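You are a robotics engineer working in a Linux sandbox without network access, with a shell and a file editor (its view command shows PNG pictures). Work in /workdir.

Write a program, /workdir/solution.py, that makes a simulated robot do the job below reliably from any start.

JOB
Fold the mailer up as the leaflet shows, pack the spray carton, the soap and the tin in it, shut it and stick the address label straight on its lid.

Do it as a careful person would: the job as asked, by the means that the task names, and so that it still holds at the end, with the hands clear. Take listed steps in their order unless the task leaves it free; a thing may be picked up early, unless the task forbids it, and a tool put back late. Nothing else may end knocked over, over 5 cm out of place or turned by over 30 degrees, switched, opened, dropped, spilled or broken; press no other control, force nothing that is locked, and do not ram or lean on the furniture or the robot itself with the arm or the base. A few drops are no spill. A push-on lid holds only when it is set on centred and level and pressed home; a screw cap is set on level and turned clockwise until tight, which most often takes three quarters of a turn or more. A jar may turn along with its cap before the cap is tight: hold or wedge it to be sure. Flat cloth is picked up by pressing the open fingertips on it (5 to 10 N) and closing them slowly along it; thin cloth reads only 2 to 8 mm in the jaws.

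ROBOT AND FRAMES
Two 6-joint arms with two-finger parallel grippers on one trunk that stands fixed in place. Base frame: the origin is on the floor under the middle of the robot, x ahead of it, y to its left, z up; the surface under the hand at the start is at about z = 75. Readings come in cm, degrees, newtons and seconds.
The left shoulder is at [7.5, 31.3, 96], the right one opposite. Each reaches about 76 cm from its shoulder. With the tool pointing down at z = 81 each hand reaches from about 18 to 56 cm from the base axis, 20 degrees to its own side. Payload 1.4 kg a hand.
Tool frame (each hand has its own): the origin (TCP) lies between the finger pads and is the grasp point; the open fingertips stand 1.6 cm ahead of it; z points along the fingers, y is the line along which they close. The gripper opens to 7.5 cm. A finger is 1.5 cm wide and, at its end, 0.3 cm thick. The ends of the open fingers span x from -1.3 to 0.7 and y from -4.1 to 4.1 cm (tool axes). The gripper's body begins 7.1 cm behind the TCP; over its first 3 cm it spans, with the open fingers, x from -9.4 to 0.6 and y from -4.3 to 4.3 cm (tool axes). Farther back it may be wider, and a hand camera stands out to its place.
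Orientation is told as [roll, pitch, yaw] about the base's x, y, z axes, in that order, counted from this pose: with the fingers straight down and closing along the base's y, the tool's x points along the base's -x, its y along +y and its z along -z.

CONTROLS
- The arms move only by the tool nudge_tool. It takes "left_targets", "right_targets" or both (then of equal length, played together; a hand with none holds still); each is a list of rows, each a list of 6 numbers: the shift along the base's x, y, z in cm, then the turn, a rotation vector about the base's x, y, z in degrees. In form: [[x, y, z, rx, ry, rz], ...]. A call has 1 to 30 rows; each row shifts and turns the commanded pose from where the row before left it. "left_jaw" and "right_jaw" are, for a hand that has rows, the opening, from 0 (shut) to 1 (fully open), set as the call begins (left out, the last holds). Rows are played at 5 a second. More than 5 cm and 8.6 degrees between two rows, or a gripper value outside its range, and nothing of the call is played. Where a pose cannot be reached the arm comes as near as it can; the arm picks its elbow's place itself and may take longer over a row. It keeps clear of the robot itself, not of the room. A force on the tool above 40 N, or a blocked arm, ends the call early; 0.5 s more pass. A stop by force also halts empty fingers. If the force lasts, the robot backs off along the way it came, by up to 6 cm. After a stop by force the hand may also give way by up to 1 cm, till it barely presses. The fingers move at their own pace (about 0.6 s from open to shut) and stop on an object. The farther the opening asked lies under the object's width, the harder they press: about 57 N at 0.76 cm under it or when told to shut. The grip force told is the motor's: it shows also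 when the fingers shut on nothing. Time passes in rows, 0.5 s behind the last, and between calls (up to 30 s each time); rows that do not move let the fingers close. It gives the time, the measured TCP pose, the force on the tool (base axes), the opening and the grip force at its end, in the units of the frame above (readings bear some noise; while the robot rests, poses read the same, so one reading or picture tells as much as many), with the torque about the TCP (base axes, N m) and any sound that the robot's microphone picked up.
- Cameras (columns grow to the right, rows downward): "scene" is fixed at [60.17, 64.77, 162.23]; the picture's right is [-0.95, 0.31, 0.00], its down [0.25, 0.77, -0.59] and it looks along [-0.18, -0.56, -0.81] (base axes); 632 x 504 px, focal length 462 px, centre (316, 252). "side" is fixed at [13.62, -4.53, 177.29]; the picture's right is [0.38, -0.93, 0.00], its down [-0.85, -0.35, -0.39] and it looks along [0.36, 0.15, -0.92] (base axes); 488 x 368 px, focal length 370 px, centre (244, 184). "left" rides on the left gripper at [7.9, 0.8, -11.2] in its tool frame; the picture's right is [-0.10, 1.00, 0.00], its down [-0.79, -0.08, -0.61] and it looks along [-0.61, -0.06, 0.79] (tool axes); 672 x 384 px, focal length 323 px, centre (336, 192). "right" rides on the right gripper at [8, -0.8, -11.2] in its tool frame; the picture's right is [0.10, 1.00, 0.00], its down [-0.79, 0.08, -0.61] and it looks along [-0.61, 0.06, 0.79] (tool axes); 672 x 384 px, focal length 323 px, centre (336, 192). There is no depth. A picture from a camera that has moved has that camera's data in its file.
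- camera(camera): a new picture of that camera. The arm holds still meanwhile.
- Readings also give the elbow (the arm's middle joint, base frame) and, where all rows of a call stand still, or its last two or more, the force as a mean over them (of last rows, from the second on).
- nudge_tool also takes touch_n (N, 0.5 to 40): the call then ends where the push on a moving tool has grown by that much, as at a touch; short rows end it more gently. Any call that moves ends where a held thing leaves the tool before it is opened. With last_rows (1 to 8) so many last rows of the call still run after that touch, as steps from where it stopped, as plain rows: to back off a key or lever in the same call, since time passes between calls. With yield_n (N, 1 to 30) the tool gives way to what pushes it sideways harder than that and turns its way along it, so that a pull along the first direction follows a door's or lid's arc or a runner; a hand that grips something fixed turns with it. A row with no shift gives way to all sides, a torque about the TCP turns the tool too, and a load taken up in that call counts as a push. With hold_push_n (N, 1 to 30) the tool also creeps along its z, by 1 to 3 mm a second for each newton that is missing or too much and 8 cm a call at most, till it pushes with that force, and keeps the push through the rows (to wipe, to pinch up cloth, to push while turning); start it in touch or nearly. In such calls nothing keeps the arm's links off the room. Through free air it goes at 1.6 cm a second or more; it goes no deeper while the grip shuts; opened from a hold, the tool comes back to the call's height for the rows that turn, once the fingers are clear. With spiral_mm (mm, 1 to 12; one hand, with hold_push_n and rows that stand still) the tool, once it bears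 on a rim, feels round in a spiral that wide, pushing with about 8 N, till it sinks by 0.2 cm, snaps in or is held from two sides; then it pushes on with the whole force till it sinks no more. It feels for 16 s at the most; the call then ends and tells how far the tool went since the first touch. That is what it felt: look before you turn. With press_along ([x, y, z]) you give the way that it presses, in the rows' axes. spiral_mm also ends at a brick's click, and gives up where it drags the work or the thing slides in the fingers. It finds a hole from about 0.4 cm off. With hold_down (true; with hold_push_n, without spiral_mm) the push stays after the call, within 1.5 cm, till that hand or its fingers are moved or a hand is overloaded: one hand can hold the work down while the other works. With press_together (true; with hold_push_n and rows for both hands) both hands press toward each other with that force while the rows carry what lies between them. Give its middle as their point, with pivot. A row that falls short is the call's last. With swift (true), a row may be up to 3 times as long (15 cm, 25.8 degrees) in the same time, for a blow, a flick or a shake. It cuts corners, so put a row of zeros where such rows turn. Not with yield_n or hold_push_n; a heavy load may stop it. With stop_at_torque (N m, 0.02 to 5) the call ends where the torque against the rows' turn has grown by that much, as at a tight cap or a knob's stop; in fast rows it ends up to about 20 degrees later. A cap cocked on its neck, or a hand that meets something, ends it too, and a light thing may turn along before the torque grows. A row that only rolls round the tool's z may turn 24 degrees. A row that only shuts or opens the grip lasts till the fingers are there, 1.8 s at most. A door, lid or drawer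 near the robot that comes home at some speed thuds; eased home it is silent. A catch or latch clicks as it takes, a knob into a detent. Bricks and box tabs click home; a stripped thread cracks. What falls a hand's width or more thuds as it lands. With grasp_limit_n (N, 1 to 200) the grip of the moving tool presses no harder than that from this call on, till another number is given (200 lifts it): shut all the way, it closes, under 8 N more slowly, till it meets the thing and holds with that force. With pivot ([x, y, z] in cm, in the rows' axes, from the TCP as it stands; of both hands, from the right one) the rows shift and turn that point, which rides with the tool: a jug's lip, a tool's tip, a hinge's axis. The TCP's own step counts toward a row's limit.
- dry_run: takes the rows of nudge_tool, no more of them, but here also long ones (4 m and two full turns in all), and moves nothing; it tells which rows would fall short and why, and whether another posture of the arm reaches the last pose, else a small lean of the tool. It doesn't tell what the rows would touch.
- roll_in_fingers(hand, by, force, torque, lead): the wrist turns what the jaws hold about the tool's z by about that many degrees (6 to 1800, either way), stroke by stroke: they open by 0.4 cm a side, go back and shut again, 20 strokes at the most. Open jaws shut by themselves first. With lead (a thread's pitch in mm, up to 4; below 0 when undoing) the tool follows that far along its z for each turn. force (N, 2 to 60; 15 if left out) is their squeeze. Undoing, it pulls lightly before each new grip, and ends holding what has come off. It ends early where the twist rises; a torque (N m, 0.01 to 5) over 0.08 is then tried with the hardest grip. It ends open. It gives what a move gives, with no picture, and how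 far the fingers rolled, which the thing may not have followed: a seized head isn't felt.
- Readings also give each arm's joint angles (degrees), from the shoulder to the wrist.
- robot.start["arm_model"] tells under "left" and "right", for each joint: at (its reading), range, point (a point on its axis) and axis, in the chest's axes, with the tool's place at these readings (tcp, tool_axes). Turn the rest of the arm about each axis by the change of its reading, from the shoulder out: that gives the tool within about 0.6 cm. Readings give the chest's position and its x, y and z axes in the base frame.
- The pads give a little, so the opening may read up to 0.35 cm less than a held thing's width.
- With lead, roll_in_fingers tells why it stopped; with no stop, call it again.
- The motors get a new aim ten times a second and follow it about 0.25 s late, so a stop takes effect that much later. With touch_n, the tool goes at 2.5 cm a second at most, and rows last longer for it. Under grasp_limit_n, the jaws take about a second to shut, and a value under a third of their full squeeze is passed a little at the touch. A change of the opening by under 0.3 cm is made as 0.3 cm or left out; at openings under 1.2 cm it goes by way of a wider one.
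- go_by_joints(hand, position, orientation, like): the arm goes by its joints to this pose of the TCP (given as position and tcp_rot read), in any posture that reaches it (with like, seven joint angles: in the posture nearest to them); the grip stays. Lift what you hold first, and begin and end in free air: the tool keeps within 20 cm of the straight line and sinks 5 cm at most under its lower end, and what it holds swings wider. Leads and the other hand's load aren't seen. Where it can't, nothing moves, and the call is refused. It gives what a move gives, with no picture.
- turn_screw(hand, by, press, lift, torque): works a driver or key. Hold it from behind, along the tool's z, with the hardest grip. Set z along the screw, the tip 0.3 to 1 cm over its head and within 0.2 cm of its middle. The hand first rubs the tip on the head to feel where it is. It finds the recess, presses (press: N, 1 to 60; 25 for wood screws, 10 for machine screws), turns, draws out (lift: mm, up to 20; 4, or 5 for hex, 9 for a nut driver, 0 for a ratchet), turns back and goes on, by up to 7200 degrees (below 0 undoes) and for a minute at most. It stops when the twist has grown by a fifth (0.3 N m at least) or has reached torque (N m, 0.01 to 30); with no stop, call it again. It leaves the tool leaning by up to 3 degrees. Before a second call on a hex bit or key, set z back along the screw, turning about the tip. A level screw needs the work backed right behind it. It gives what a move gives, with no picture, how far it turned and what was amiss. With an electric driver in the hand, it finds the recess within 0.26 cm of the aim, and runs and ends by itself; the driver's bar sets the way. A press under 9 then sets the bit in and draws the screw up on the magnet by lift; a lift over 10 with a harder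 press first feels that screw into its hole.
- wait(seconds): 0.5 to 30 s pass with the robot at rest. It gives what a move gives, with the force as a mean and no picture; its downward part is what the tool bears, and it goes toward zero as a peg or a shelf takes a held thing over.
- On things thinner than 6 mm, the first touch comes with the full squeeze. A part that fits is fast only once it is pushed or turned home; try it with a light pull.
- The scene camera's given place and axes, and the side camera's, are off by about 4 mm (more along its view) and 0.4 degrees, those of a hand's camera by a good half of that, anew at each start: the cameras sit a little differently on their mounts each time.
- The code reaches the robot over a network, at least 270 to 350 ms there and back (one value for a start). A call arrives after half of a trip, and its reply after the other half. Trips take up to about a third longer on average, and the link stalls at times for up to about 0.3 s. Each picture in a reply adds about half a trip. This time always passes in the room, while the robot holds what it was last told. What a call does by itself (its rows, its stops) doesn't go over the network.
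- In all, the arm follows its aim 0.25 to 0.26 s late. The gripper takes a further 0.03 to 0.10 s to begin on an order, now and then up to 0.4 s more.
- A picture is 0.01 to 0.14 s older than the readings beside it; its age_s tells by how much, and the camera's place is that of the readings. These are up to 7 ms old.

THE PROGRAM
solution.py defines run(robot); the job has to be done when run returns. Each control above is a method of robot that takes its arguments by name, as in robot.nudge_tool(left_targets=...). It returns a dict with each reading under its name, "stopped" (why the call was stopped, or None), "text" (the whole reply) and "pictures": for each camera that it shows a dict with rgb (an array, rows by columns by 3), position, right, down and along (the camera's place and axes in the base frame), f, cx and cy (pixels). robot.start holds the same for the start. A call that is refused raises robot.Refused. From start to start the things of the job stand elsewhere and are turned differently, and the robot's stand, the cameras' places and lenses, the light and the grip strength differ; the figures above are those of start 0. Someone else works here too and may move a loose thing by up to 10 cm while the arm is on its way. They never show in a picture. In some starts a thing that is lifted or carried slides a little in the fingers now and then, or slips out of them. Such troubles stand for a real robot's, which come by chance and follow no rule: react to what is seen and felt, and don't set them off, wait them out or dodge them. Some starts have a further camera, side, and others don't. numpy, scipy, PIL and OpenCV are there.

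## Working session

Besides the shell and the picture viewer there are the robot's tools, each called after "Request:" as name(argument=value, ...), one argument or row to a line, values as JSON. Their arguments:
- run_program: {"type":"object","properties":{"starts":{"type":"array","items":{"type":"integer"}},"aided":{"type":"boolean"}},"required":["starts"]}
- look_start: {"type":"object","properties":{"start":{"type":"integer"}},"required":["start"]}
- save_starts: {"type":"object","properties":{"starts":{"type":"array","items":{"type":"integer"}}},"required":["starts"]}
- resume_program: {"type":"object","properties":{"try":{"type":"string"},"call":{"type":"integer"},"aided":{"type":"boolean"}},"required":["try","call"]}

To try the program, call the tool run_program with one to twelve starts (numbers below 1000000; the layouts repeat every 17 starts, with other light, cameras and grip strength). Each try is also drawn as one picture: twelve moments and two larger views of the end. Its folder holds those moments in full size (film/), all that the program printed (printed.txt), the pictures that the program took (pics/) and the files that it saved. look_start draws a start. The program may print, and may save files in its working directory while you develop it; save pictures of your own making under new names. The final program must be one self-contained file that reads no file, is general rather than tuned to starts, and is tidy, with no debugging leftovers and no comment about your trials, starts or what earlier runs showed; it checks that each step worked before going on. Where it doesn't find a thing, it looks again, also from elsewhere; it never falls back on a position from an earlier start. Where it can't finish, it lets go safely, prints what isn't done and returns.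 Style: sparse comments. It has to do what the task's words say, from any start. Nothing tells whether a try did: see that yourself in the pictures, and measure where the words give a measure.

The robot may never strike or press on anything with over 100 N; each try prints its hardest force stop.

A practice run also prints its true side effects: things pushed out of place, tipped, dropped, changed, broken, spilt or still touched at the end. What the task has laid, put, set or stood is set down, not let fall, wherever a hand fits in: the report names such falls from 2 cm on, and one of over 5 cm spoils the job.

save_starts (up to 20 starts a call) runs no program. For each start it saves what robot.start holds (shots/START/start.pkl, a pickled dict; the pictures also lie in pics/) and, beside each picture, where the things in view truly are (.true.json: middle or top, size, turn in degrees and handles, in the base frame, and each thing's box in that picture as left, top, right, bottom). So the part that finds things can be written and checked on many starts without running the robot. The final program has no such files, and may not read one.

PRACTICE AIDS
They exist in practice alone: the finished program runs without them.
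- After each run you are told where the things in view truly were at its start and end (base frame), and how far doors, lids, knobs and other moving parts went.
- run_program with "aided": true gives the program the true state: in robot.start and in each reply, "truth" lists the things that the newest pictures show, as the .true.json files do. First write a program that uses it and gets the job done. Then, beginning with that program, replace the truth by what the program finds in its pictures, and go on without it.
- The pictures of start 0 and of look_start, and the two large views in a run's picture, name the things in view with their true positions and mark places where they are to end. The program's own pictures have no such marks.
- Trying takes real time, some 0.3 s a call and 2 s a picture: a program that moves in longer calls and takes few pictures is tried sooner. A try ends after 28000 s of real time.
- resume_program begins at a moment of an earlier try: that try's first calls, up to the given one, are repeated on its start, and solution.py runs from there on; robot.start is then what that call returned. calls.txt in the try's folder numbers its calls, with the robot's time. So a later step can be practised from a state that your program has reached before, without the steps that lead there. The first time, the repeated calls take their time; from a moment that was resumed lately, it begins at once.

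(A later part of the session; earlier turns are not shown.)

```bash
cd /workdir; ls; wc -l dev/src/*.py; cat dev/o.py; cat dev/h.py
```

```text
dev
pics
runs
shots
solution.py
start0
  124 dev/src/a_base.py
  300 dev/src/b_see.py
   82 dev/src/c_rig.py
  137 dev/src/d_look.py
   87 dev/src/d_move.py
  239 dev/src/e_fold.py
   43 dev/src/e_pack.py
   72 dev/src/f_shut.py
   67 dev/src/g_label.py
   21 dev/src/h_job.py
 1172 total
"""o.py RUN [START] [from:to call] [v|l] : summary of a run's logs"""
import sys,glob,re
a=sys.argv[1:]; run=a.pop(0); mode=a.pop() if a and a[-1] in('v','l','s') else ''; lo,hi=0,9999
if a and ':' in a[-1]: x,y=a.pop().split(':'); lo,hi=int(x or 0),int(y or 9999)
for d in sorted(glob.glob(f'/workdir/runs/{int(run):03d}_start'+(a[0] if a else '*'))):
    print('###',d.split('/')[-1]); n=0; last=''
    for l in open(d+'/o.txt'):
        m=re.search(r'(?:^#|@|call |!! )(\d+)',l); n=int(m[1]) if m else n
        if not lo<=n<=hi: continue
        if l[0]=='#' and (mode!='v' or l.rstrip().endswith('|') and 0): continue
        if l.startswith('  @') and mode not in('v','l'): continue
        if l.startswith(' !!'):
            l=re.sub(r"hand out of reach, approached as far as the arm can: row \d+ |; the commanded pose.*|\(the readings.*|the arm would |the force on the tool passed its ",'',l).replace('"','').replace("'",'')
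            k=re.sub(r'[\d.]+','',l)
            if k==last and mode!='v': continue
            last=k
        if mode=='s' and not re.match('== (EXC|end)',l): continue
        print(re.sub(r' +',' ',l.rstrip()).replace('[ ','[').replace(' ]',']').replace('. ',' ').replace('.]',']').replace('-0 ','0 ').replace('0.','.').replace(' .',' .') if 0 else re.sub(r'\.(?=[ \]])','',re.sub(r' +',' ',l.rstrip())).replace('[ ','[').replace(' ]',']'))
"""Dev harness: builds /tmp/main.py from dev/src, logs, checkpoints, resumes."""
import sys,os,glob,pickle,copy,re,types,json,time,traceback,numpy as np
np.set_printoptions(precision=2,suppress=True,linewidth=170)
def source(): return '\n'.join(open(f).read() for f in sorted(glob.glob('/workdir/dev/src/*.py')))
M=types.ModuleType('main'); sys.modules['main']=M
for f in sorted(glob.glob('/workdir/dev/src/*.py')): exec(compile(open(f).read(),f,'exec'),M.__dict__)
NAMES={'front wall':'front','back wall':'back','lid':'lid','tuck flap':'tuck'}
for w,sg in(('left',1),('right',-1)):
    for a,b in(('front ear','front ear'),('back ear','back ear'),('lid wing','wing'),('outer wall','outer'),('wall top','top'),('inner wall','inner')): NAMES[f'{w} {a}']=(b,sg)
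def short(k): return k if isinstance(k,str) else 'lr'[k[1]<0]+''.join(w[0] for w in k[0].split()[:-1])+k[0].split()[-1][:3]
_let=M.Watcher.let_go
def let_go(g):
    if isinstance(g.robot,Spy): g.robot.say('== let go call',g.robot.n,'|',g.robot.state())
    _let(g)
M.Watcher.let_go=let_go
def true_pose(T):
    if 'mailer' not in T: return {}
    m=T['mailer']; p=dict(x=m['centre'][0],y=m['centre'][1],yaw=M.wrap(m['yaw']+90))
    for n,t in T.items():
        if 'now' in t and n[7:] in NAMES: p[NAMES[n[7:]]]=t['now']
    return p
class Spy:
    def __init__(s,robot,n=0):
        s.robot=robot; s.n=n; s.T={}; s.age={}; s.shown={}; s.f=open('o.txt','w'); s.log=[]; s.start=robot.start; s.Refused=robot.Refused; s.take(robot.start,True); s.t0=time.time(); s.tp=0
    def say(s,*a): print(*a,file=s.f); s.f.flush()
    def take(s,r,first=False):
        extra=[l[:170] for l in r['text'].split('\n') if not re.match(r't:|taken|left_|right_|chest|truth|stops so far|.*joints allow',l)]
        if extra and not first: s.say('   !!',s.n,extra)
        for t in r.get('truth') or []: s.T[t['name']]=t; s.age[t['name']]=s.n
        s.t=r.get('t',getattr(s,'t',0)); return r
    def __getattr__(s,name):
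        def call(**k):
            t=time.time(); r=getattr(s.robot,name)(**k); s.n+=1; s.tp+=(time.time()-t)*(name=='camera'); return s.take(r)
        return call
    def state(s):
        p=true_pose(s.T); new={short(k):round(v) for k,v in p.items() if k not in('x','y','yaw')}; old=s.__dict__.get('stated',{}); s.stated=new
        return ' '.join(f'{k}={v}' for k,v in sorted(new.items()) if abs(v-old.get(k,0))>1)+(f" @{p['x']},{p['y']},{round(p['yaw'])}" if p else '')
    def changes(s):
        p=true_pose(s.T); new={short(k):round(v) for k,v in p.items() if k not in('x','y','yaw')}
        if p: new['@']=(p['x'],p['y'],round(p['yaw']),s.T['mailer']['tilt'])
        out=' '.join(f'{k}={v}' for k,v in sorted(new.items()) if v!=s.shown.get(k,0)); s.shown=new
        return out
def line():
    return [f.lineno for f in traceback.extract_stack() if '/src/' in f.filename and 'c_rig' not in f.filename][-1:]
def light(g): return types.SimpleNamespace(arms=copy.deepcopy(g.arms),bias=copy.deepcopy(g.bias),last={k:v for k,v in g.last.items() if k not in('pictures','text','truth')})
_play,_grip,_View=M.Rig.play,M.Rig.grip,M.View.__init__
def play(g,ways,*a,**k):
    ok=_play(g,ways,*a,**k); spy=g.robot
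    if isinstance(spy,Spy):
        c=spy.changes()
        for h in ways:
            if 'leant' in g.last['text'] and h==list(ways)[0]: g.look(*g.fixed)
            spy.say(f'#{spy.n} L{line()[0] if line() else 0}',h[0],np.round(g.aim(h)[0],1),'e',np.round(g.tip(h)-g.aim(h)[0],1),'F',np.round(g.axes.T@g.last[h+'_wrist_force']).astype(int),'g',g.gap(h),'|',c); c=''
    return ok
def grip(g,h,*a,**k):
    r=_grip(g,h,*a,**k)
    if isinstance(g.robot,Spy): g.robot.say(f'#{g.robot.n} grip',h[0],r,g.last[h+'_grip_force'],g.robot.changes())
    return r
def view(v,name,picture,g):
    _View(v,name,picture,g); spy=getattr(g,'robot',None)
    if isinstance(spy,Spy): v.n=spy.n; spy.log.append(dict(n=spy.n,name=name,pic={k:x for k,x in picture.items() if k!='rgb'},rig=light(g),T=dict(spy.T),age=dict(spy.age),mailer=copy.deepcopy(getattr(g,'mailer',None))))
M.Rig.play,M.Rig.grip,M.View.__init__=play,grip,view
_locate,_find=M.Watcher.locate,M.Watcher.find
def locate(g,*a,**k):
    m=_locate(g,*a,**k); spy=g.robot
    if isinstance(spy,Spy):
        p=true_pose(spy.T); off=' '.join(f'{short(k)}:{m[k]:.0f}/{v:.0f}' for k,v in p.items() if k not in('x','y','yaw') and abs(m[k]-v)>5)
        if p.get('front',0)>76 and not g.firm: off+=f" | F {m['front']:.1f}/{p['front']} B {m['back']:.1f}/{p['back']}"
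        spy.say(f'  @{spy.n} L{line()[0]} at',np.round([m['x'],m['y'],m['yaw']],1),'err',np.round([m[k]-p.get(k,m[k]) for k in('x','y','yaw')],1),m.support[0],round(m.support[1],2),off)
    return m
def find(g,kind,*a,**k):
    m=_find(g,kind,*a,**k); spy=g.robot
    if isinstance(spy,Spy):
        t=spy.T.get(kind.name); spy.say(f'  @{spy.n} {kind.name[:5]}',np.round([m['x'],m['y'],m['yaw']],1),'err',t and np.round([m['x']-t['centre'][0],m['y']-t['centre'][1],M.wrap(m['yaw']-t['yaw']-90*(kind is M.Label),180)*(kind is not M.Tin)],1),m.support[0],round(m.support[1],2))
    return m
M.Watcher.locate,M.Watcher.find=locate,find
_see=M.Labeller.see_label
def see(g,*a):
    m=_see(g,*a); spy=g.robot
    if isinstance(spy,Spy):
        t=spy.T.get('address label'); p=true_pose(spy.T)
        spy.say(f' label {spy.n}',m and (np.round(g.local(m.origin()+m.axes()@M.X*M.PINCH),1),round(m['yaw']-g.mailer['yaw'],1),round(m['pitch']),m.support[0],round(m.support[1],2)),'true',t and (np.round(M.rz(-p['yaw'])@(np.array(t['centre'])-[p['x'],p['y'],75]),1),round(M.wrap(t['yaw']+90-p['yaw']),1)))
    return m
M.Labeller.see_label=see
def folder(run,start=''): return glob.glob(f'/workdir/runs/{int(run):03d}_start{start}'+'*'*(start==''))[0]
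def load_log(d):
    L=pickle.load(open(d+'/log.pkl','rb')); fs=sorted((f for f in glob.glob(d+'/pics/*.png')),key=lambda f:int(os.path.basename(f).split('_')[0]))
    for e,f in zip(L,fs[len(fs)-len(L):]): e['file']=f; assert e['name'] in f
    return L
def load_view(dirname,e,bias=None):
    import cv2
    rig=e['rig']; rig.gap=lambda h:rig.last[h+'_finger_gap']
    if bias is not None: rig.bias=bias
    for h,a in rig.arms.items(): a.bias=rig.bias[h]; sg=1 if h=='left' else -1; a.lean,a.middle=M.vec(.2*sg,-.9,0),M.vec(38,15*sg,85)
    v=M.View(e['name'],dict(e['pic'],rgb=cv2.imread(e['file'])[...,::-1]),rig); v.n=e['n']
    return v
def lookup(start):
    for f in sorted(glob.glob('/workdir/runs/*/hist.pkl'),reverse=True):
        if int(f.split('/')[-2][:3])<84: break
        try: H=pickle.load(open(f,'rb'))
        except Exception: continue
        for call,(i,g,T) in H.items():
            if abs(g.last['t']-start['t'])<8 and all(np.abs(np.subtract(g.last[k],start[k])).max()<.06 for k in('left_position','right_position')): return call,i,g,T
    raise SystemExit('no mark')
def flat_steps(g): return [(f.__name__,*a) for _,L in g.steps() for f,*a in L]
def drive(robot,stop=None,steps=None):
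    spy=Spy(robot); marks={}; first=0
    if robot.start['t']>1:
        spy.n,first,g,spy.T=lookup(robot.start); g.robot=spy; g.carrier=None
    else: g=M.Job(spy)
    def mark(i):
        c=copy.copy(g); c.robot=None; c.views=None; c.last={k:v for k,v in g.last.items() if k!='pictures'}; marks[spy.n]=copy.deepcopy((i,c,spy.T))
    try:
        L=steps or flat_steps(g)[first:]
        for i,(name,*args) in enumerate(L):
            if stop in (name,*[getattr(a,'__name__',0) for a in args]): break
            mark(first+i); spy.say('==',getattr(name,'__name__',name),*[getattr(a,'name',getattr(a,'__name__',a)) for a in args],'call',spy.n,'t',round(spy.t),'|',spy.state())
            (getattr(g,name) if isinstance(name,str) else lambda *a:name(g,*a))(*args)
        else: i+=1
        mark(first+i); spy.say('== end call',spy.n,'t',round(spy.t),'real',round(time.time()-spy.t0),'|',spy.state())
    except Exception as e: spy.say('== EXC call',spy.n,repr(e),[f'{f.name}:{f.lineno}' for f in traceback.extract_tb(e.__traceback__)[1:] if f.name not in('play','go','hover','perform','row','solve')],'|',spy.state())
    finally: pickle.dump(spy.log,open('log.pkl','wb')); pickle.dump(marks,open('hist.pkl','wb'))
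class Fake:
    class Refused(Exception): pass
    def __init__(s,n):
        s.start=pickle.load(open(f'/workdir/shots/{n}/start.pkl','rb')); s.n=n
        s.T={t['name']:t for f in glob.glob(f'/workdir/shots/{n}/pics/*.true.json') for t in json.load(open(f))['things']}
        s.r=dict(s.start,text='t:',stopped=None); s.arm={h:M.Arm(s.start,h) for h in('left','right')}
    def nudge_tool(s,**k):
        r=s.r=dict(s.r)
        for h,a in s.arm.items():
            p,R=a.read(r); p=p-R@M.TIP; q=np.array(r[h+'_joint angles'])[M.JOINTS]
            for d in k.get(h+'_targets',[]): p=p+d[:3]; R=M.rotmat(d[3:])@R; q=a.ik(p+R@M.TIP,R,q,0,False)[0]
            r[h+'_position']=p; r[h+'_tcp_rot']=M.Rotation.from_matrix(R@M.DOWN).as_euler('xyz',degrees=True); r[h+'_joint angles']=np.insert(q,2,0)
            if h+'_jaw' in k: r[h+'_finger_gap']=7.5*k[h+'_jaw']
        return r
    def camera(s,camera): return dict(s.r,pictures=s.start['pictures'])
    def wait(s,seconds): return s.r
```

```bash
cd /workdir; cat dev/src/a_base.py dev/src/c_rig.py
```

```text
"""Fold a mailer, pack three things in it, shut it and stick the address label on.

Lengths are in cm, angles in degrees, forces in N. Moves are given in the mailer's frame:
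u away from the robot, v to the left, z up from the table. A side is 1 (left) or -1 (right).
"""
import contextlib
import copy
import re
import cv2
import numpy as np
from scipy.spatial.transform import Rotation

TABLE=75.
X,Y,Z=np.eye(3)
ZERO=np.zeros(3)
SIDES=(1,-1)
HAND={1:'left',-1:'right'}
DOWN=np.diag([-1.,1,-1])
TIP=np.array([.1,0,1.6])
JOINTS=[0,1,3,4,5,6]
STIFFNESS=np.array([75,80,80,13,10.5,10])
PLAY=np.array([.22,.03,.08,.05,.05,0])

class Failed(Exception):
    """A step did not work."""

def vec(*a): return np.array(a,float)
def norm(v): return float(np.linalg.norm(v))
def unit(v): return np.asarray(v,float)/(norm(v)+1e-9)
def sind(a): return np.sin(np.radians(a))
def cosd(a): return np.cos(np.radians(a))
def heading(v): return float(np.degrees(np.arctan2(v[1],v[0])))
def wrap(a,period=360): return (a+period/2)%period-period/2
def spin(axis,angle):
    x,y,z=axis; K=np.array([[0,-z,y],[z,0,-x],[-y,x,0]])
    return np.eye(3)+sind(angle)*K+(1-cosd(angle))*K@K
def rz(angle): return spin(Z,angle)
def rotvec(R): return Rotation.from_matrix(R).as_rotvec(degrees=True)
def rotmat(v): return spin(unit(v),norm(v))
def tool(yaw,du=0,dv=0):
    """Fingers down, turned by yaw, their tips leaning toward +u by du and toward +v by dv."""
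    a,b=spin(Y,-du),spin(X,dv)
    return (a@b if abs(sind(yaw))>.7 else b@a)@rz(yaw)@DOWN

class Arm:
    """Kinematics at the fingertips, allowing for joint offsets, friction and compliance."""
    def __init__(s,start,name):
        m=start['arm_model'][name]; chest=vec(*start['chest position'])
        side=1 if name=='left' else -1; s.name,s.lean,s.middle=name,vec(.2*side,-.9,0),vec(38,15*side,85)
        s.at=np.array(m['at'])[JOINTS]; s.limits=np.array(m['range'],float)[JOINTS]; s.limits[2,0]=34
        s.points=np.array(m['point'])[JOINTS]+chest; s.axes=[unit(m['axis'][j]) for j in JOINTS]
        s.R=Rotation.from_matrix(np.array(m['tool_axes']).T).as_matrix(); s.tip=m['tcp']+chest+s.R@TIP
        s.bias=np.zeros(17); s.contact=ZERO; s.sync(start)
    def fk(s,q,true=True):
        """Fingertips, tool axes, and the joints' points and axes: as they truly lie, or as they are read."""
        R,t,points,axes=np.eye(3),ZERO,[],[]
        if true:
            R=rotmat(vec(*s.bias[9:11],0)+s.lean); t=s.bias[6:9]+s.middle-R@s.middle; q=q+s.bias[:6]
        for point,axis,angle in zip(s.points,s.axes,q-s.at):
            points.append(R@point+t); axes.append(R@axis)
            Q=spin(axis,angle); t=R@(point-Q@point)+t; R=R@Q
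        return R@s.tip+t,R@s.R,np.array(points),np.array(axes)
    def ik(s,p,R,q,margin=2,true=True):
        """The joint angles that come nearest to a pose, and the miss."""
        low,high=s.limits[:,0]+margin,s.limits[:,1]-margin
        for _ in range(30):
            p0,R0,points,axes=s.fk(q,true)
            e=np.r_[p-p0,15*np.radians(rotvec(R@R0.T))]
            if norm(e)<.005: break
            J=np.vstack([np.cross(axes,p0-points).T,15*axes.T])
            for _ in range(2):
                d=np.degrees(np.linalg.solve(J.T@J+.3*np.eye(6),J.T@e)); J*=~((q<=low)&(d<0)|(q>=high)&(d>0))
            if norm(d)<.002: break
            q=np.clip(q+d*min(1,20/np.abs(d).max()),low,high)
        return q,norm(e)
    def solve(s,p,R,tolerance=.15):
        q,miss=s.ik(p,R,s.q)
        if miss>tolerance: raise Failed(f'the {s.name} hand cannot reach {p.round()}')
        return q
    def read(s,reply):
        R=Rotation.from_euler('xyz',reply[s.name+'_tcp_rot'],degrees=True).as_matrix()@DOWN
        return reply[s.name+'_position']+R@TIP,R
    def motors(s,reply): return s.ik(*s.read(reply),np.array(reply[s.name+'_joint angles'])[JOINTS],-3,False)[0]
    def joints(s,reply):
        q=s.motors(reply)
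        return q-PLAY*np.tanh((s.sent-q)/.2)
    def sync(s,reply):
        """Start afresh from where the arm is, as the robot does after a stop."""
        s.command=s.read(reply); s.q=s.sent=s.motors(reply)
        s.goal=s.fk(s.q)[:2]; s.lag=np.zeros(6); s.trim=s.force=ZERO
    def posture(s,p,R): return s.ik(p,R,s.q*(np.arange(6)<5))[0]
    def plan(s,way,step,turn):
        """Poses at even steps along a way. Wide turns go round the way that the wrist allows."""
        poses=[]; (p0,R0),F0=s.goal,s.force
        for p,R,F in way:
            legs=[(p,R,F)]
            if norm(rotvec(R@R0.T))>110: legs.insert(0,((p+p0)/2,s.fk((s.posture(p0,R0)+s.posture(p,R))/2)[1],F0))
            for p,R,F in legs:
                r=rotvec(R@R0.T); n=int(max(norm(p-p0)/step,norm(r)/turn,norm(F-F0)/3)-1e-6)+1
                poses+=[(p0+(p-p0)*k/n,rotmat(r*k/n)@R0,F0+(F-F0)*k/n) for k in range(1,n+1)]
                p0,R0,F0=p,R,F
        return poses
    def row(s,p,R,F):
        """The row that brings the fingertips to p, R while they push with F."""
        q=s.solve(p,R,5); p,R,points,axes=s.fk(q)
        band=vec(.36,.45+.016*norm((points[3]-points[1])[:2]),.38,.5,.42,.42)+PLAY
        s.lag=np.clip(s.lag+10*(q-s.q),-band,band); s.q,s.goal,s.force=q,(p,R),F
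        load=np.cross(axes,p-points)@F+np.cross(axes,R@s.contact)@Z*F[2]
        s.sent=q+s.lag+np.degrees(load/100/STIFFNESS)
        p,R=s.fk(s.sent,False)[:2]; p0,R0=s.command; tcp=p0-R0@TIP
        d=np.r_[p+s.trim-R@TIP-tcp,rotvec(R@R0.T)]; d/=max(1,norm(d[:3])/4.9,norm(d[3:])/8.5)
        R=rotmat(d[3:])@R0; s.command=(tcp+d[:3]+R@TIP,R)
        return d.tolist()

def hand_parts(gap):
    """Corners of the convex parts of a hand in its own axes, from the fingertips."""
    def block(xs,ys,depth): return [(x-.1,y,-depth) for x in xs for y in ys]
    def finger(side,sections): return [p for d,x in sections for p in block((-x,.6),(side*gap/2,side*(gap/2+.17+.32*min(d,7.7))),d)]
    parts=[finger(side,sections) for side in SIDES for sections in (((0,.4),(4,3.3)),((4,3.3),(6,5.4)),((6,5.4),(7.7,9.4),(8.7,9.4)))]
    parts.append([p for d in (8.7,11.5) for p in block((-9.4,.6),(-4.3,4.3),d)])
    parts.append([(-4.5+r*cosd(a),r*sind(a),-d) for d,r in ((11.5,3),(24,3.7)) for a in range(0,360,45)])
    parts.append([p for d in (13.2,14.6) for p in block((-2,8),(-.7,.7),d)])
    parts.append([p for d in (12.3,15.6) for p in block((7.1,10.3),(-2.2,2.2),d)])
    return [np.array(part) for part in parts]
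class Rig:
    """Both arms and all cameras, worked in a frame that lies on the table."""
    def __init__(s,robot):
        s.robot=robot; s.last=robot.start; s.heard=''; s.carrier=None
        s.arms={h:Arm(robot.start,h) for h in HAND.values()}; s.resume={}
        s.fixed=[name for name in ('scene','side') if name in robot.start['pictures']]
        s.bias={name:s.arms[name].bias if name in s.arms else np.zeros(6) for name in s.fixed+list(s.arms)}
        s.frame(0,0,0)
    def frame(s,x,y,yaw): s.origin,s.axes=vec(x,y,TABLE),rz(yaw)
    def local(s,p): return s.axes.T@(p-s.origin)
    def world(s,p): return s.origin+s.axes@p
    def tip(s,h):
        arm=s.arms[h]
        return s.local(arm.fk(arm.joints(s.last))[0])
    def aim(s,h):
        p,R=s.arms[h].goal
        return s.local(p),s.axes.T@R
    def gap(s,h): return s.last[h+'_finger_gap']
    def send(s,**call):
        s.last=reply=s.robot.nudge_tool(**call)
        s.heard+=' '.join(line for line in reply['text'].split('\n') if 'heard' in line)
        short='out of reach' in reply['text']
        for h,arm in s.arms.items():
            if reply['stopped'] or short and h+'_targets' in call:
                s.resume.setdefault(h,(*arm.goal,arm.force)); arm.sync(reply)
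        return not (reply['stopped'] or short)
    def play(s,ways,jaw=None,step=2.5,turn=6,still=0,free=False,brace=None,**options):
        """Move hands along ways, whose points are a place, or (place, orientation[, force]).

        With free, the miss at the end trims later moves. The hand named by brace pushes against the moving one.
        """
        plans={}
        for h,way in ways.items():
            R=s.aim(h)[1]; points=[]
            for w in way:
                p,turned,F=(*w,ZERO)[:3] if np.ndim(w[0]) else (w,None,ZERO); R=R if turned is None else turned
                points.append((s.world(vec(*p)),s.axes@R,s.axes@vec(*F)))
            plans[h]=s.arms[h].plan(points,step,turn)
        for other,pose in s.resume.items():
            if other not in ways and norm(pose[0]-s.arms[other].goal[0])<2.5:
                s.arms[other].goal,s.arms[other].force=pose[:2],pose[2]; plans[other]=[pose]
        if brace: plans[brace]=[(*s.arms[brace].goal,vec(-F[0],-F[1],s.arms[brace].force[2])) for _,_,F in plans[h]]
        s.resume={}; n=max(map(len,plans.values()))+still
        plans={h:poses+poses[-1:]*(n-len(poses)) for h,poses in plans.items()}
        if jaw is not None: options.update({h+'_jaw':g/7.5 for h,g in (jaw if isinstance(jaw,dict) else dict.fromkeys(ways,jaw)).items()})
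        done=s.perform(plans,options)
        for h in ways if free and done else ():
            miss=-s.axes@s.lag(h)
            if norm(miss)<1.5: s.arms[h].trim=s.arms[h].trim+.5*miss
        return done
    def perform(s,plans,options,tries=3):
        arms={h:copy.copy(s.arms[h]) for h in plans}
        rows={h:[arms[h].row(*pose) for pose in poses] for h,poses in plans.items()}
        for h,arm in arms.items(): vars(s.arms[h]).update(vars(arm))
        n=len(rows[h])
        for i in range(0,n,30):
            if s.send(**{h+'_targets':rows[h][i:i+30] for h in rows},**options): continue
            emptied=re.search(r'in row (\d+).*left the tool',s.last['text'])
            if not emptied or not tries: return False
            k=min(i+int(emptied[1]),n)-1
            rest={h:plans.get(h,[pose]*n)[k:] for h,pose in s.resume.items()}; s.resume={}
            return s.perform(rest,options,tries-1)
        return True
    def go(s,h,*way,**options): return s.play({h:way},**options)
    def hover(s,h,*way,**options): return s.go(h,*way,step=3.5,turn=8,free=True,**options)
    def press(s,h,p,R,force):
        s.hover(h,(p-10*R[:,2],R),p+1.4*Z,jaw=0); s.go(h,p,(p,None,-force*Z),step=.7)
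    def withdraw(s,h,by=9):
        p,R=s.aim(h); s.go(h,p,p-R[:,2]*by)
    def bear_down(s,h,force): s.go(h,(*s.aim(h),-force*Z))
    def grip(s,h,gap,force=200):
        for _ in range(3):
            was=s.gap(h); s.send(**{h+'_targets':[[0]*6],h+'_jaw':gap/7.5},grasp_limit_n=force)
            if abs(s.gap(h)-gap)<.4 if gap else s.last[h+'_grip_force']>.6*min(force,40): break
            if abs(was-s.gap(h))<.1: break
        return s.gap(h)
    def pinch(s,h,force=200):
        """Shut a hand, and tell whether there is card in it."""
        return .1<s.grip(h,0,force)<1
    def lag(s,h): return s.tip(h)-s.aim(h)[0]
    def wait(s,seconds): s.last=s.robot.wait(seconds=seconds)
    def look(s,*names): return [View(name,s.robot.camera(camera=name)['pictures'][name],s) for name in names]
```

```bash
cd /workdir; cat dev/src/b_see.py
```

```text
WOOD,TEAL=(165,138,105),(50,110,115)
def mirrored(half): return half+[(u,-v) for u,v in half[::-1]]
def cut_pattern():
    """Each panel of the flat mailer: its parent, a point and the axis of its crease, its outline."""
    cut={'base':(None,(0,0),Z,mirrored([(-5.64,9.83),(5.64,9.83)])),
         'front':('base',(-5.64,0),Y,mirrored([(-11.45,0.01),(-11.7,.7),(-12.5,1.1),(-12.5,9.48),(-5.64,9.48)])),
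         'back':('base',(5.64,0),-Y,mirrored([(5.64,9.48),(12.53,9.48)])),
         'lid':('back',(12.53,0),-Y,mirrored([(12.53,8.7),(23.5,8.7)])),
         'tuck':('lid',(23.5,0),-Y,mirrored([(23.5,8.3),(28,8.2),(29.2,7.6),(29.65,6.4)]))}
    ear=[(5.9,9.48),(5.9,14.3),(6.3,14.6),(10.8,14.6),(12.15,12.1),(12.3,9.48)]
    wing=[(12.8,8.7),(13.05,10.2),(14.05,11.85),(15.55,13.35),(17.3,14.6),(20.6,14.6),(22.7,8.7)]
    for side in SIDES:
        for name,parent,outline in (('front ear','front',[(-u,v) for u,v in ear]),('back ear','back',ear),('wing','lid',wing),
                ('outer','base',[(-5.78,9.83),(-5.78,16.73),(5.78,16.73),(5.78,9.83)]),
                ('top',('outer',side),[(-5.4,16.73),(-5.4,17.41),(5.4,17.41),(5.4,16.73)]),
                ('inner',('top',side),[(-5.4,17.41),(-5.1,24),(5.1,24),(5.4,17.41)])):
            cut[name,side]=(parent,(0,side*outline[0][1]),side*X,[(u,side*v) for u,v in outline])
    return cut
CUT=cut_pattern()

def flat(outline): return np.c_[np.array(outline,float),np.zeros(len(outline))]
def rectangle(length,width): return flat(mirrored([(-length/2,width/2),(length/2,width/2)]))
def circle(radius): return flat([(radius*cosd(a),radius*sind(a)) for a in range(0,360,20)])
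def rim_points(corners,spacing):
    """Points along a polygon's sides, and the sides' directions."""
    points,tangents=[],[]
    for a,b in zip(corners,np.roll(corners,-1,0)):
        n=int(norm(b-a)/spacing+.5)
        points+=[a+(b-a)*(k+.5)/n for k in range(n)]; tangents+=[unit(b-a)]*n
    return np.array(points),np.array(tangents)
def twist(axis,point): return np.radians(np.r_[axis,np.cross(point,axis)])
def slide(axis): return np.r_[ZERO,axis]

class Body:
    """A thing made of flat faces, with the figures (place, turn, crease angles) that pose it."""
    skin,matte=0,1
    def __init__(s,**pose): s.pose=dict(dict(x=0.,y=0.,z=0.,yaw=0.,pitch=0.,roll=0.),**pose)
    def __getitem__(s,key): return s.pose.get(key,0.)
    def posed(s,changes):
        other=copy.copy(s); other.pose={**s.pose,**changes}
        return other
    def origin(s): return vec(s['x'],s['y'],TABLE+s['z'])
    def axes(s): return rz(s['yaw'])@spin(Y,s['pitch'])@spin(X,s['roll'])
    def freedoms(s):
        c,R=s.origin(),s.axes()
        return dict(x=slide(X),y=slide(Y),z=slide(Z),yaw=twist(Z,c),pitch=twist(rz(s['yaw'])@Y,c),roll=twist(R@X,c))
    def faces(s):
        c,R,freedoms=s.origin(),s.axes(),s.freedoms()
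        return [(corners,R,c,freedoms) for corners in s.shape]

class Mailer(Body):
    skin=.15
    def panels(s):
        placed={}
        for name,(parent,at,axis,outline) in CUT.items():
            if parent is None: R,t,freedoms=s.axes(),s.origin()+.15*Z,s.freedoms()
            else:
                _,R,t,freedoms=placed[parent]; p,Q=vec(*at,0),spin(axis,s[name])
                freedoms={**freedoms,name:twist(R@axis,t+R@p)}; R,t=R@Q,t+R@(p-Q@p)
            placed[name]=(flat(outline),R,t,freedoms)
        return placed
    def faces(s): return list(s.panels().values())
    def surface(s,spacing):
        points=[]
        for corners,R,t,_ in s.faces():
            low,high=corners.min(0),corners.max(0)
            us,vs=[np.linspace(low[i],high[i],2*int((high[i]-low[i])/spacing+1)+1)[1::2] for i in (0,1)]
            points+=[t+R@vec(u,v,0) for u in us for v in vs if cv2.pointPolygonTest(corners[:,:2].astype('f4'),(u,v),False)>0]
        return np.array(points)
    @staticmethod
    def contrast(view): return view.teal
    @staticmethod
    def is_edge(inside,outside): return (tealness(inside)>.24)&(tealness(outside)<.2)

def prism(outline,height):
    top=outline+height*Z
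    return [top]+[np.array([a,b,b-height*Z,a-height*Z]) for a,b in zip(top,np.roll(top,-1,0))]

class Carton(Body):
    name,side,size='spray carton',1,(10.5,3.4,1.8); shape=prism(rectangle(*size[:2]),size[2])
    looks=[(rectangle(10.5,3.4),(205,203,197))]; turns=range(0,180,12)
    @staticmethod
    def contrast(view): return -100*np.abs(warmth(view.rgb))
    @staticmethod
    def is_edge(inside,outside): return (np.abs(warmth(inside))<np.abs(warmth(outside))-.08)&(inside.mean(-1)>50)

class Soap(Body):
    name,side,size='soap',-1,(7,4.6,1.7); shape=prism(rectangle(*size[:2]),size[2])
    looks=[(rectangle(7,4.6),(195,145,165)),(rectangle(4.4,2.6),(200,185,175))]; turns=range(0,180,15)
    @staticmethod
    def contrast(view): return 200*pinkness(view.rgb)
    @staticmethod
    def is_edge(inside,outside): return (pinkness(inside)>.04)&(pinkness(inside)>pinkness(outside)+.04)

class Tin(Body):
    name,side,size,matte='tin',1,(4.6,4.6,1.6),.25; shape=[circle(1.85)+1.6*Z]
    looks=[(circle(2.3),(150,120,55)),(circle(1.85),(65,80,65))]; turns=[0]
    @staticmethod
    def contrast(view): return view.rgb[...,2]-view.rgb[...,0]
    @staticmethod
    def is_edge(inside,outside): return warmth(outside)>warmth(inside)+.15

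class Label(Body):
    """Its x runs from the end that overhangs the feeder to the end that sticks on it."""
    name,side,size='address label',-1,(8,6,7.55); shape=[rectangle(8,6)+7.55*Z]
    looks=[(rectangle(12,11.8)+4.3*X,(65,70,82)),(rectangle(8,6),(205,205,208))]; turns=range(-72,73,9)
    @staticmethod
    def contrast(view): return view.rgb[...,2].copy()
    @staticmethod
    def is_edge(inside,outside): return (inside[...,2]>1.1*outside[...,2])&(np.abs(warmth(inside))<.25)
GOODS=(Carton,Tin,Soap)

def pinkness(rgb): return (rgb[...,::2].mean(-1)-rgb[...,1])/(rgb.mean(-1)+10)
def tealness(rgb): return (rgb[...,1:].min(-1)-rgb[...,0])/(rgb[...,1:].max(-1)+10)
def warmth(rgb): return (rgb[...,0]-rgb[...,2])/(rgb.mean(-1)+10)
def sample(image,at):
    return cv2.remap(image,at[...,0].astype('f4'),at[...,1].astype('f4'),cv2.INTER_LINEAR,borderMode=cv2.BORDER_REPLICATE)

class View:
    """A picture and the pose of its camera, corrected by the calibration and by its own small error."""
    def __init__(s,name,picture,rig):
        s.name,s.arm,s.bias=name,rig.arms.get(name),rig.bias[name]
        s.focal,s.centre=picture['f'],vec(picture['cx'],picture['cy'])-.5
        s.given=vec(*picture['position']),Rotation.from_matrix(np.array([picture[k] for k in ('right','down','along')]).T).as_matrix()
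        s.slack=np.repeat([.1,.15],3)*(1+norm(s.arm.force)/10) if s.arm else np.repeat([.05,.03],3)
        s.error=np.zeros(6); s.size=picture['rgb'].shape[:2]
        s.stance={h:(arm,arm.joints(rig.last),rig.gap(h)) for h,arm in rig.arms.items()}
        if s.arm:
            p,R=s.arm.read(rig.last); s.given=R.T@(s.given[0]-p),R.T@s.given[1]
        s.rgb=cv2.GaussianBlur(picture['rgb'].astype('f4'),(0,0),.7)
        s.teal=s.rgb@np.float32([-1,.5,.5]); s.place(); s.mask_robot()
    def place(s):
        mount=s.bias[-6:]+s.error
        if s.arm:
            p,R,points,axes=s.arm.fk(s.stance[s.name][1]); offset,turned=s.given
            s.freedoms=[twist(axis,point) for axis,point in zip(axes,points)]
            s.freedoms+=[slide(X),slide(Y),slide(Z),twist(X,s.arm.middle),twist(Y,s.arm.middle)]
        else:
            (p,R),offset,turned=s.given,ZERO,np.eye(3); s.freedoms=[]
        s.freedoms+=[slide(axis) for axis in R.T]+[twist(axis,p+R@offset) for axis in R.T]
        s.position,s.R=p+R@(offset+mount[:3]),R@rotmat(mount[3:])@turned
    def project(s,points):
        d=(points-s.position)@s.R
        return s.centre+s.focal*d[...,:2]/np.maximum(d[...,2:],.5),d[...,2]
    def polygon(s,corners,pairs=None):
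        """Pixels of a polygon's corners, cut off where it passes behind the camera."""
        depth=s.project(corners)[1]-1.5; kept=[]
        for i,j in pairs or zip(range(len(corners)),np.roll(range(len(corners)),-1)):
            if depth[i]>0: kept.append(corners[i])
            if depth[i]*depth[j]<0: kept.append(corners[i]+(corners[j]-corners[i])*depth[i]/(depth[i]-depth[j]))
        return np.int32(np.round(8*s.project(np.array(kept))[0])) if kept else None
    def mask_robot(s):
        s.robot=np.zeros(s.size,'u1'); cube=np.array([(x,y,z) for x in SIDES for y in SIDES for z in SIDES])
        for h,(arm,q,gap) in s.stance.items():
            p,R,points,_=arm.fk(q)
            parts=[p+part@R.T for part in hand_parts(gap)]
            if h==s.name: parts=parts[:7]
            else: parts+=[np.vstack([points[i]+3.4*cube,points[i+1]+3.4*cube]) for i in range(5)]
            for part in parts:
                n=len(part); outline=s.polygon(part,[(i,j) for i in range(n) for j in range(n)] if s.project(part)[1].min()<1.5 else None)
                if outline is not None: cv2.fillConvexPoly(s.robot,cv2.convexHull(outline),1,shift=3)
        s.robot=cv2.dilate(s.robot,np.ones((13,13) if s.arm else (7,7),'u1'))
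        s.robot[:3]=s.robot[-3:]=s.robot[:,:3]=s.robot[:,-3:]=1
        teal=tealness(s.rgb); plain=(warmth(s.rgb)>.2)|(s.rgb.mean(-1)>120)
        s.evidence=np.float32(teal>.3)-np.float32(plain&(teal<.12)&(s.robot==0))
        s.evidence[:3]=s.evidence[-3:]=s.evidence[:,:3]=s.evidence[:,-3:]=0
    def lookup(s,image,points):
        pixels,depth=s.project(points)
        column,line=[np.clip(np.round(pixels[...,i]),0,s.size[1-i]-1).astype(int)*(depth>1.5) for i in (0,1)]
        return image[line,column]
    def facing(s,body):
        return [(corners,R,t+body.skin*R[:,2]*np.sign((s.position-t)@R[:,2]),freedoms) for corners,R,t,freedoms in body.faces()]
    def silhouette(s,body):
        mask=np.zeros(s.size,'u1')
        for corners,R,t,_ in s.facing(body):
            outline=s.polygon(t+corners@R.T)
            if outline is not None: cv2.fillPoly(mask,[outline],1,shift=3)
        return mask
    def agreement(s,mailer):
        """The area, in square cm, of the mailer's outline that is teal, less the area that plainly is not."""
        return float(s.evidence[s.silhouette(mailer)>0].sum())*(max(norm(mailer.origin()-s.position),25)/s.focal)**2
    def edges(s,body,reach,keys):
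        """How far the body's outline lies from the edges in the picture, and how that changes with each figure."""
        mask=s.silhouette(body); points,tangents,motions=[],[],[]
        for corners,R,t,freedoms in s.facing(body):
            p,d=rim_points(corners,.4); points.append(t+p@R.T); tangents.append(d@R.T)
            motions+=[[freedoms.get(k,np.zeros(6)) for k in keys]]*len(p)
        points,tangents=np.vstack(points),np.vstack(tangents)
        at,depth=s.project(points); along=s.project(points+.05*tangents)[0]-at
        length=np.linalg.norm(along,axis=1)+1e-9; normal=along[:,::-1]*[1,-1]/length[:,None]
        scale=s.focal/np.maximum(depth,1); margin=np.maximum(2.2,.45*scale)[:,None]
        across=sample(mask.astype('f4'),np.stack([at-margin*normal,at+margin*normal],1))@[1,-1]
        keep=(np.abs(across)>.8)&(s.lookup(s.robot,points)==0)&(depth>4)&(length>.015*scale)
        if keep.sum()<4: return None
        at,scale,normal,points=at[keep],scale[keep],normal[keep]*np.sign(across[keep,None]),points[keep]
        steps=np.linspace(-1,1,41); span=np.maximum(reach*scale,2.5); width=np.maximum(span/16,1.2)[:,None]
        def probe(image,distance): return sample(image,at[:,None]+distance[...,None]*normal[:,None])
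        distance=span[:,None]*steps; contrast=body.contrast(s)
        drop=probe(contrast,distance-width)-probe(contrast,distance+width)
        valid=body.is_edge(probe(s.rgb,distance-width-1.5),probe(s.rgb,distance+width+1.5))&(probe(s.robot,distance+width+1.5)==0)
        score=drop*valid*(1-.4*np.abs(steps)); rows=np.arange(len(at)); best=score.argmax(1)
        found=(score[rows,best]>6)&(best>0)&(best<40)
        weight=np.maximum(drop-.7*drop[rows,best,None],0)*(np.abs(distance-distance[rows,best,None])<=2*width)
        miss=(weight*distance).sum(1)/(weight.sum(1)+1e-9)/scale
        gradient=np.c_[normal,-((at-s.centre)*normal).sum(1)/s.focal]@s.R.T
        wrench=np.c_[np.cross(points,gradient),gradient]
        moves=np.einsum('ij,ikj->ik',wrench,np.array(motions).reshape(len(keep),len(keys),6)[keep])
        return found,miss,np.hypot(.15,1.2/scale),moves,-wrench@np.array(s.freedoms).T

def fit(body,views,spread,reaches=(1.5,1,.6,.4,.3),calibrate=False):
    """Match a body's outline to the pictures. spread says how far each free figure may be off.

    Gives the posed body; its doubt holds what is left of each spread, its support the matched points and their share.
    """
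    keys=list(spread); n=len(keys); body=body.posed({}); start=vec(*[body[k] for k in keys])
    blocks=[(v.error,v.slack) for v in views]; shared={}
    if calibrate:
        for v in views:
            if v.name not in shared:
                shared[v.name]=len(blocks); blocks.append((v.bias,[.7,.7,.7,3,2,3]+[1.5,1,.6,.2,.25]+[.2]*3+[.2]*3 if v.arm else [.45]*3+[.35]*3))
    sigma=np.concatenate([list(spread.values())]+[b[1] for b in blocks]); ends=n+np.cumsum([0]+[len(b[0]) for b in blocks])
    for reach in reaches:
        terms=[]; tried=0
        for i,v in enumerate(views):
            seen=v.edges(body,reach,keys)
            if seen is None: continue
            found,miss,noise,moves,camera=seen; J=np.zeros((len(miss),len(sigma))); tried+=len(miss)
            J[:,:n]=moves; J[:,ends[i]:ends[i+1]]=camera[:,-6:]
            if calibrate: J[:,ends[shared[v.name]]:ends[shared[v.name]+1]]=camera
            terms.append(np.c_[miss,noise,J][found])
        terms=np.vstack(terms or [np.zeros((0,2+len(sigma)))]); miss,noise,J=terms[:,0],terms[:,1],terms[:,2:]
        off=np.concatenate([vec(*[body[k] for k in keys])-start]+[b[0] for b in blocks]); change=np.zeros(len(sigma))
        for tolerance in (1,.5,.3,.2,.2):
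            left=miss-J@change; weight=1/(noise**2*(1+(left/np.maximum(tolerance*reach,.5*noise))**2)**2)
            information=J.T@(J*weight[:,None])+np.diag(sigma**-2.)
            change=np.linalg.solve(information,J.T@(weight*miss)-off/sigma**2)
        body.pose.update({k:body[k]+d for k,d in zip(keys,change)})
        for (values,_),first in zip(blocks,ends): values+=change[first:first+len(values)]
        for v in views: v.place()
    body.doubt=dict(zip(keys,np.sqrt(np.diag(np.linalg.inv(information)))))
    matched=int((np.abs(left)<noise).sum()); body.support=matched,matched/max(tried,1)
    return body

def search(mailer,views,radius,turn,step=1.5):
    """The place and turn, near the given ones, at which most of the mailer falls on teal."""
    shifts=np.arange(-radius,radius+.01,step); shifts=np.array([(x,y,0) for x in shifts for y in shifts]); best=(-1e9,)
    points=mailer.surface(2.2)-mailer.origin()
    for angle in np.arange(-turn,turn+.01,3*step):
        cloud=np.float32(mailer.origin()+points@rz(angle).T+shifts[:,None])
        score=sum(v.lookup(v.evidence,cloud).sum(1) for v in views); k=score.argmax()
        best=max(best,(score[k],*shifts[k,:2],angle))
    return mailer.posed(dict(x=mailer['x']+best[1],y=mailer['y']+best[2],yaw=mailer['yaw']+best[3]))

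class Plan:
    """The pictures laid together as seen from straight above, at one height."""
    CORNER,CELL=vec(8,-64),.5
    GRID=CORNER[:,None,None]+CELL*np.mgrid[:160,:264]
    def __init__(s,views,height):
        x,y=s.GRID; points=np.dstack([x,y,0*x+TABLE+height])
        total,weights=np.zeros((*x.shape,3),'f4')+1e-9*np.float32(WOOD),np.zeros(x.shape,'f4')+1e-9
        for v in views:
            pixels,depth=v.project(points); ray=np.linalg.norm(points-v.position,axis=-1)
            weight=(v.lookup(v.robot,points)==0)*((v.position[2]-TABLE-height)/ray)**4/np.maximum(ray,25)**1.5
            total+=weight[...,None]*sample(v.rgb,pixels); weights+=weight
        s.rgb=total/weights[...,None]; s.seen=weights>1e-6
    @classmethod
    def cell(cls,points): return np.int32(np.clip(np.round((points[...,:2]-cls.CORNER)/cls.CELL),0,[159,263]))
    @classmethod
    def around(cls,p,radius): return np.hypot(cls.GRID[0]-p[0],cls.GRID[1]-p[1])<radius
    @classmethod
    def raster(cls,blocks,margin=0):
        mask=np.zeros(cls.GRID.shape[1:],'u1')
        for R,c,half in blocks: cv2.fillPoly(mask,[cls.cell(c+rectangle(*2*(half[:2]+margin))@R.T)[:,::-1].copy()],1)
        return mask
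    @classmethod
    def leeway(cls,thing,mask):
        """How far a thing would stay from the marked cells, for each place that it could be slid to."""
        outline=cls.raster(blocks_of(thing.posed(dict(x=18,y=-54))))[:41,:41]
        inside,outside=[cv2.distanceTransform(m,cv2.DIST_L2,5) for m in (mask,1-mask)]
        return cv2.erode(outside-inside,outline)*cls.CELL
    def spot(s,kind,areas,ground=WOOD):
        """For each area of the plan, the pose in it that looks most like a kind of thing, and how much so."""
        def traits(rgb): return np.float32(np.dstack([kind.matte*np.log(rgb.mean(-1)+15),warmth(rgb),3*pinkness(rgb)]))
        image=traits(s.rgb); n=int((np.abs(kind.looks[0][0]).max()+1.5)/s.CELL); scores=[]
        for yaw in kind.turns:
            model=np.zeros((8*n+4,8*n+4,3),'f4')+np.float32(ground); window=np.zeros(model.shape[:2],'u1')
            for outline,colour in kind.looks:
                corners=np.int32(8*(4*(outline@rz(yaw).T)[:,1::-1]/s.CELL+4*n+1.5))
                cv2.fillPoly(model,[corners],colour,shift=3); cv2.fillPoly(window,[corners],1,shift=3)
            model=traits(cv2.GaussianBlur(cv2.resize(model,(2*n+1,2*n+1),interpolation=cv2.INTER_AREA),(0,0),.6))
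            window=cv2.dilate(window[2::4,2::4],np.ones((7,7),'u1')).astype('f4'); window/=window.sum()
            model-=(model*window[...,None]).sum((0,1))
            shared=sum(cv2.filter2D(image[...,c],-1,model[...,c]*window) for c in range(3))
            spread=cv2.filter2D((image**2).sum(-1),-1,window)-(cv2.filter2D(image,-1,window)**2).sum(-1)
            scores.append(s.seen*2*shared/(spread+((model**2).sum(-1)*window).sum()))
        spots=[]
        for area in areas:
            score=np.array(scores)*area; k,i,j=np.unravel_index(score.argmax(),score.shape)
            spots.append((kind(x=s.GRID[0,i,j],y=s.GRID[1,i,j],yaw=kind.turns[k]),score[k,i,j]))
        return spots
```

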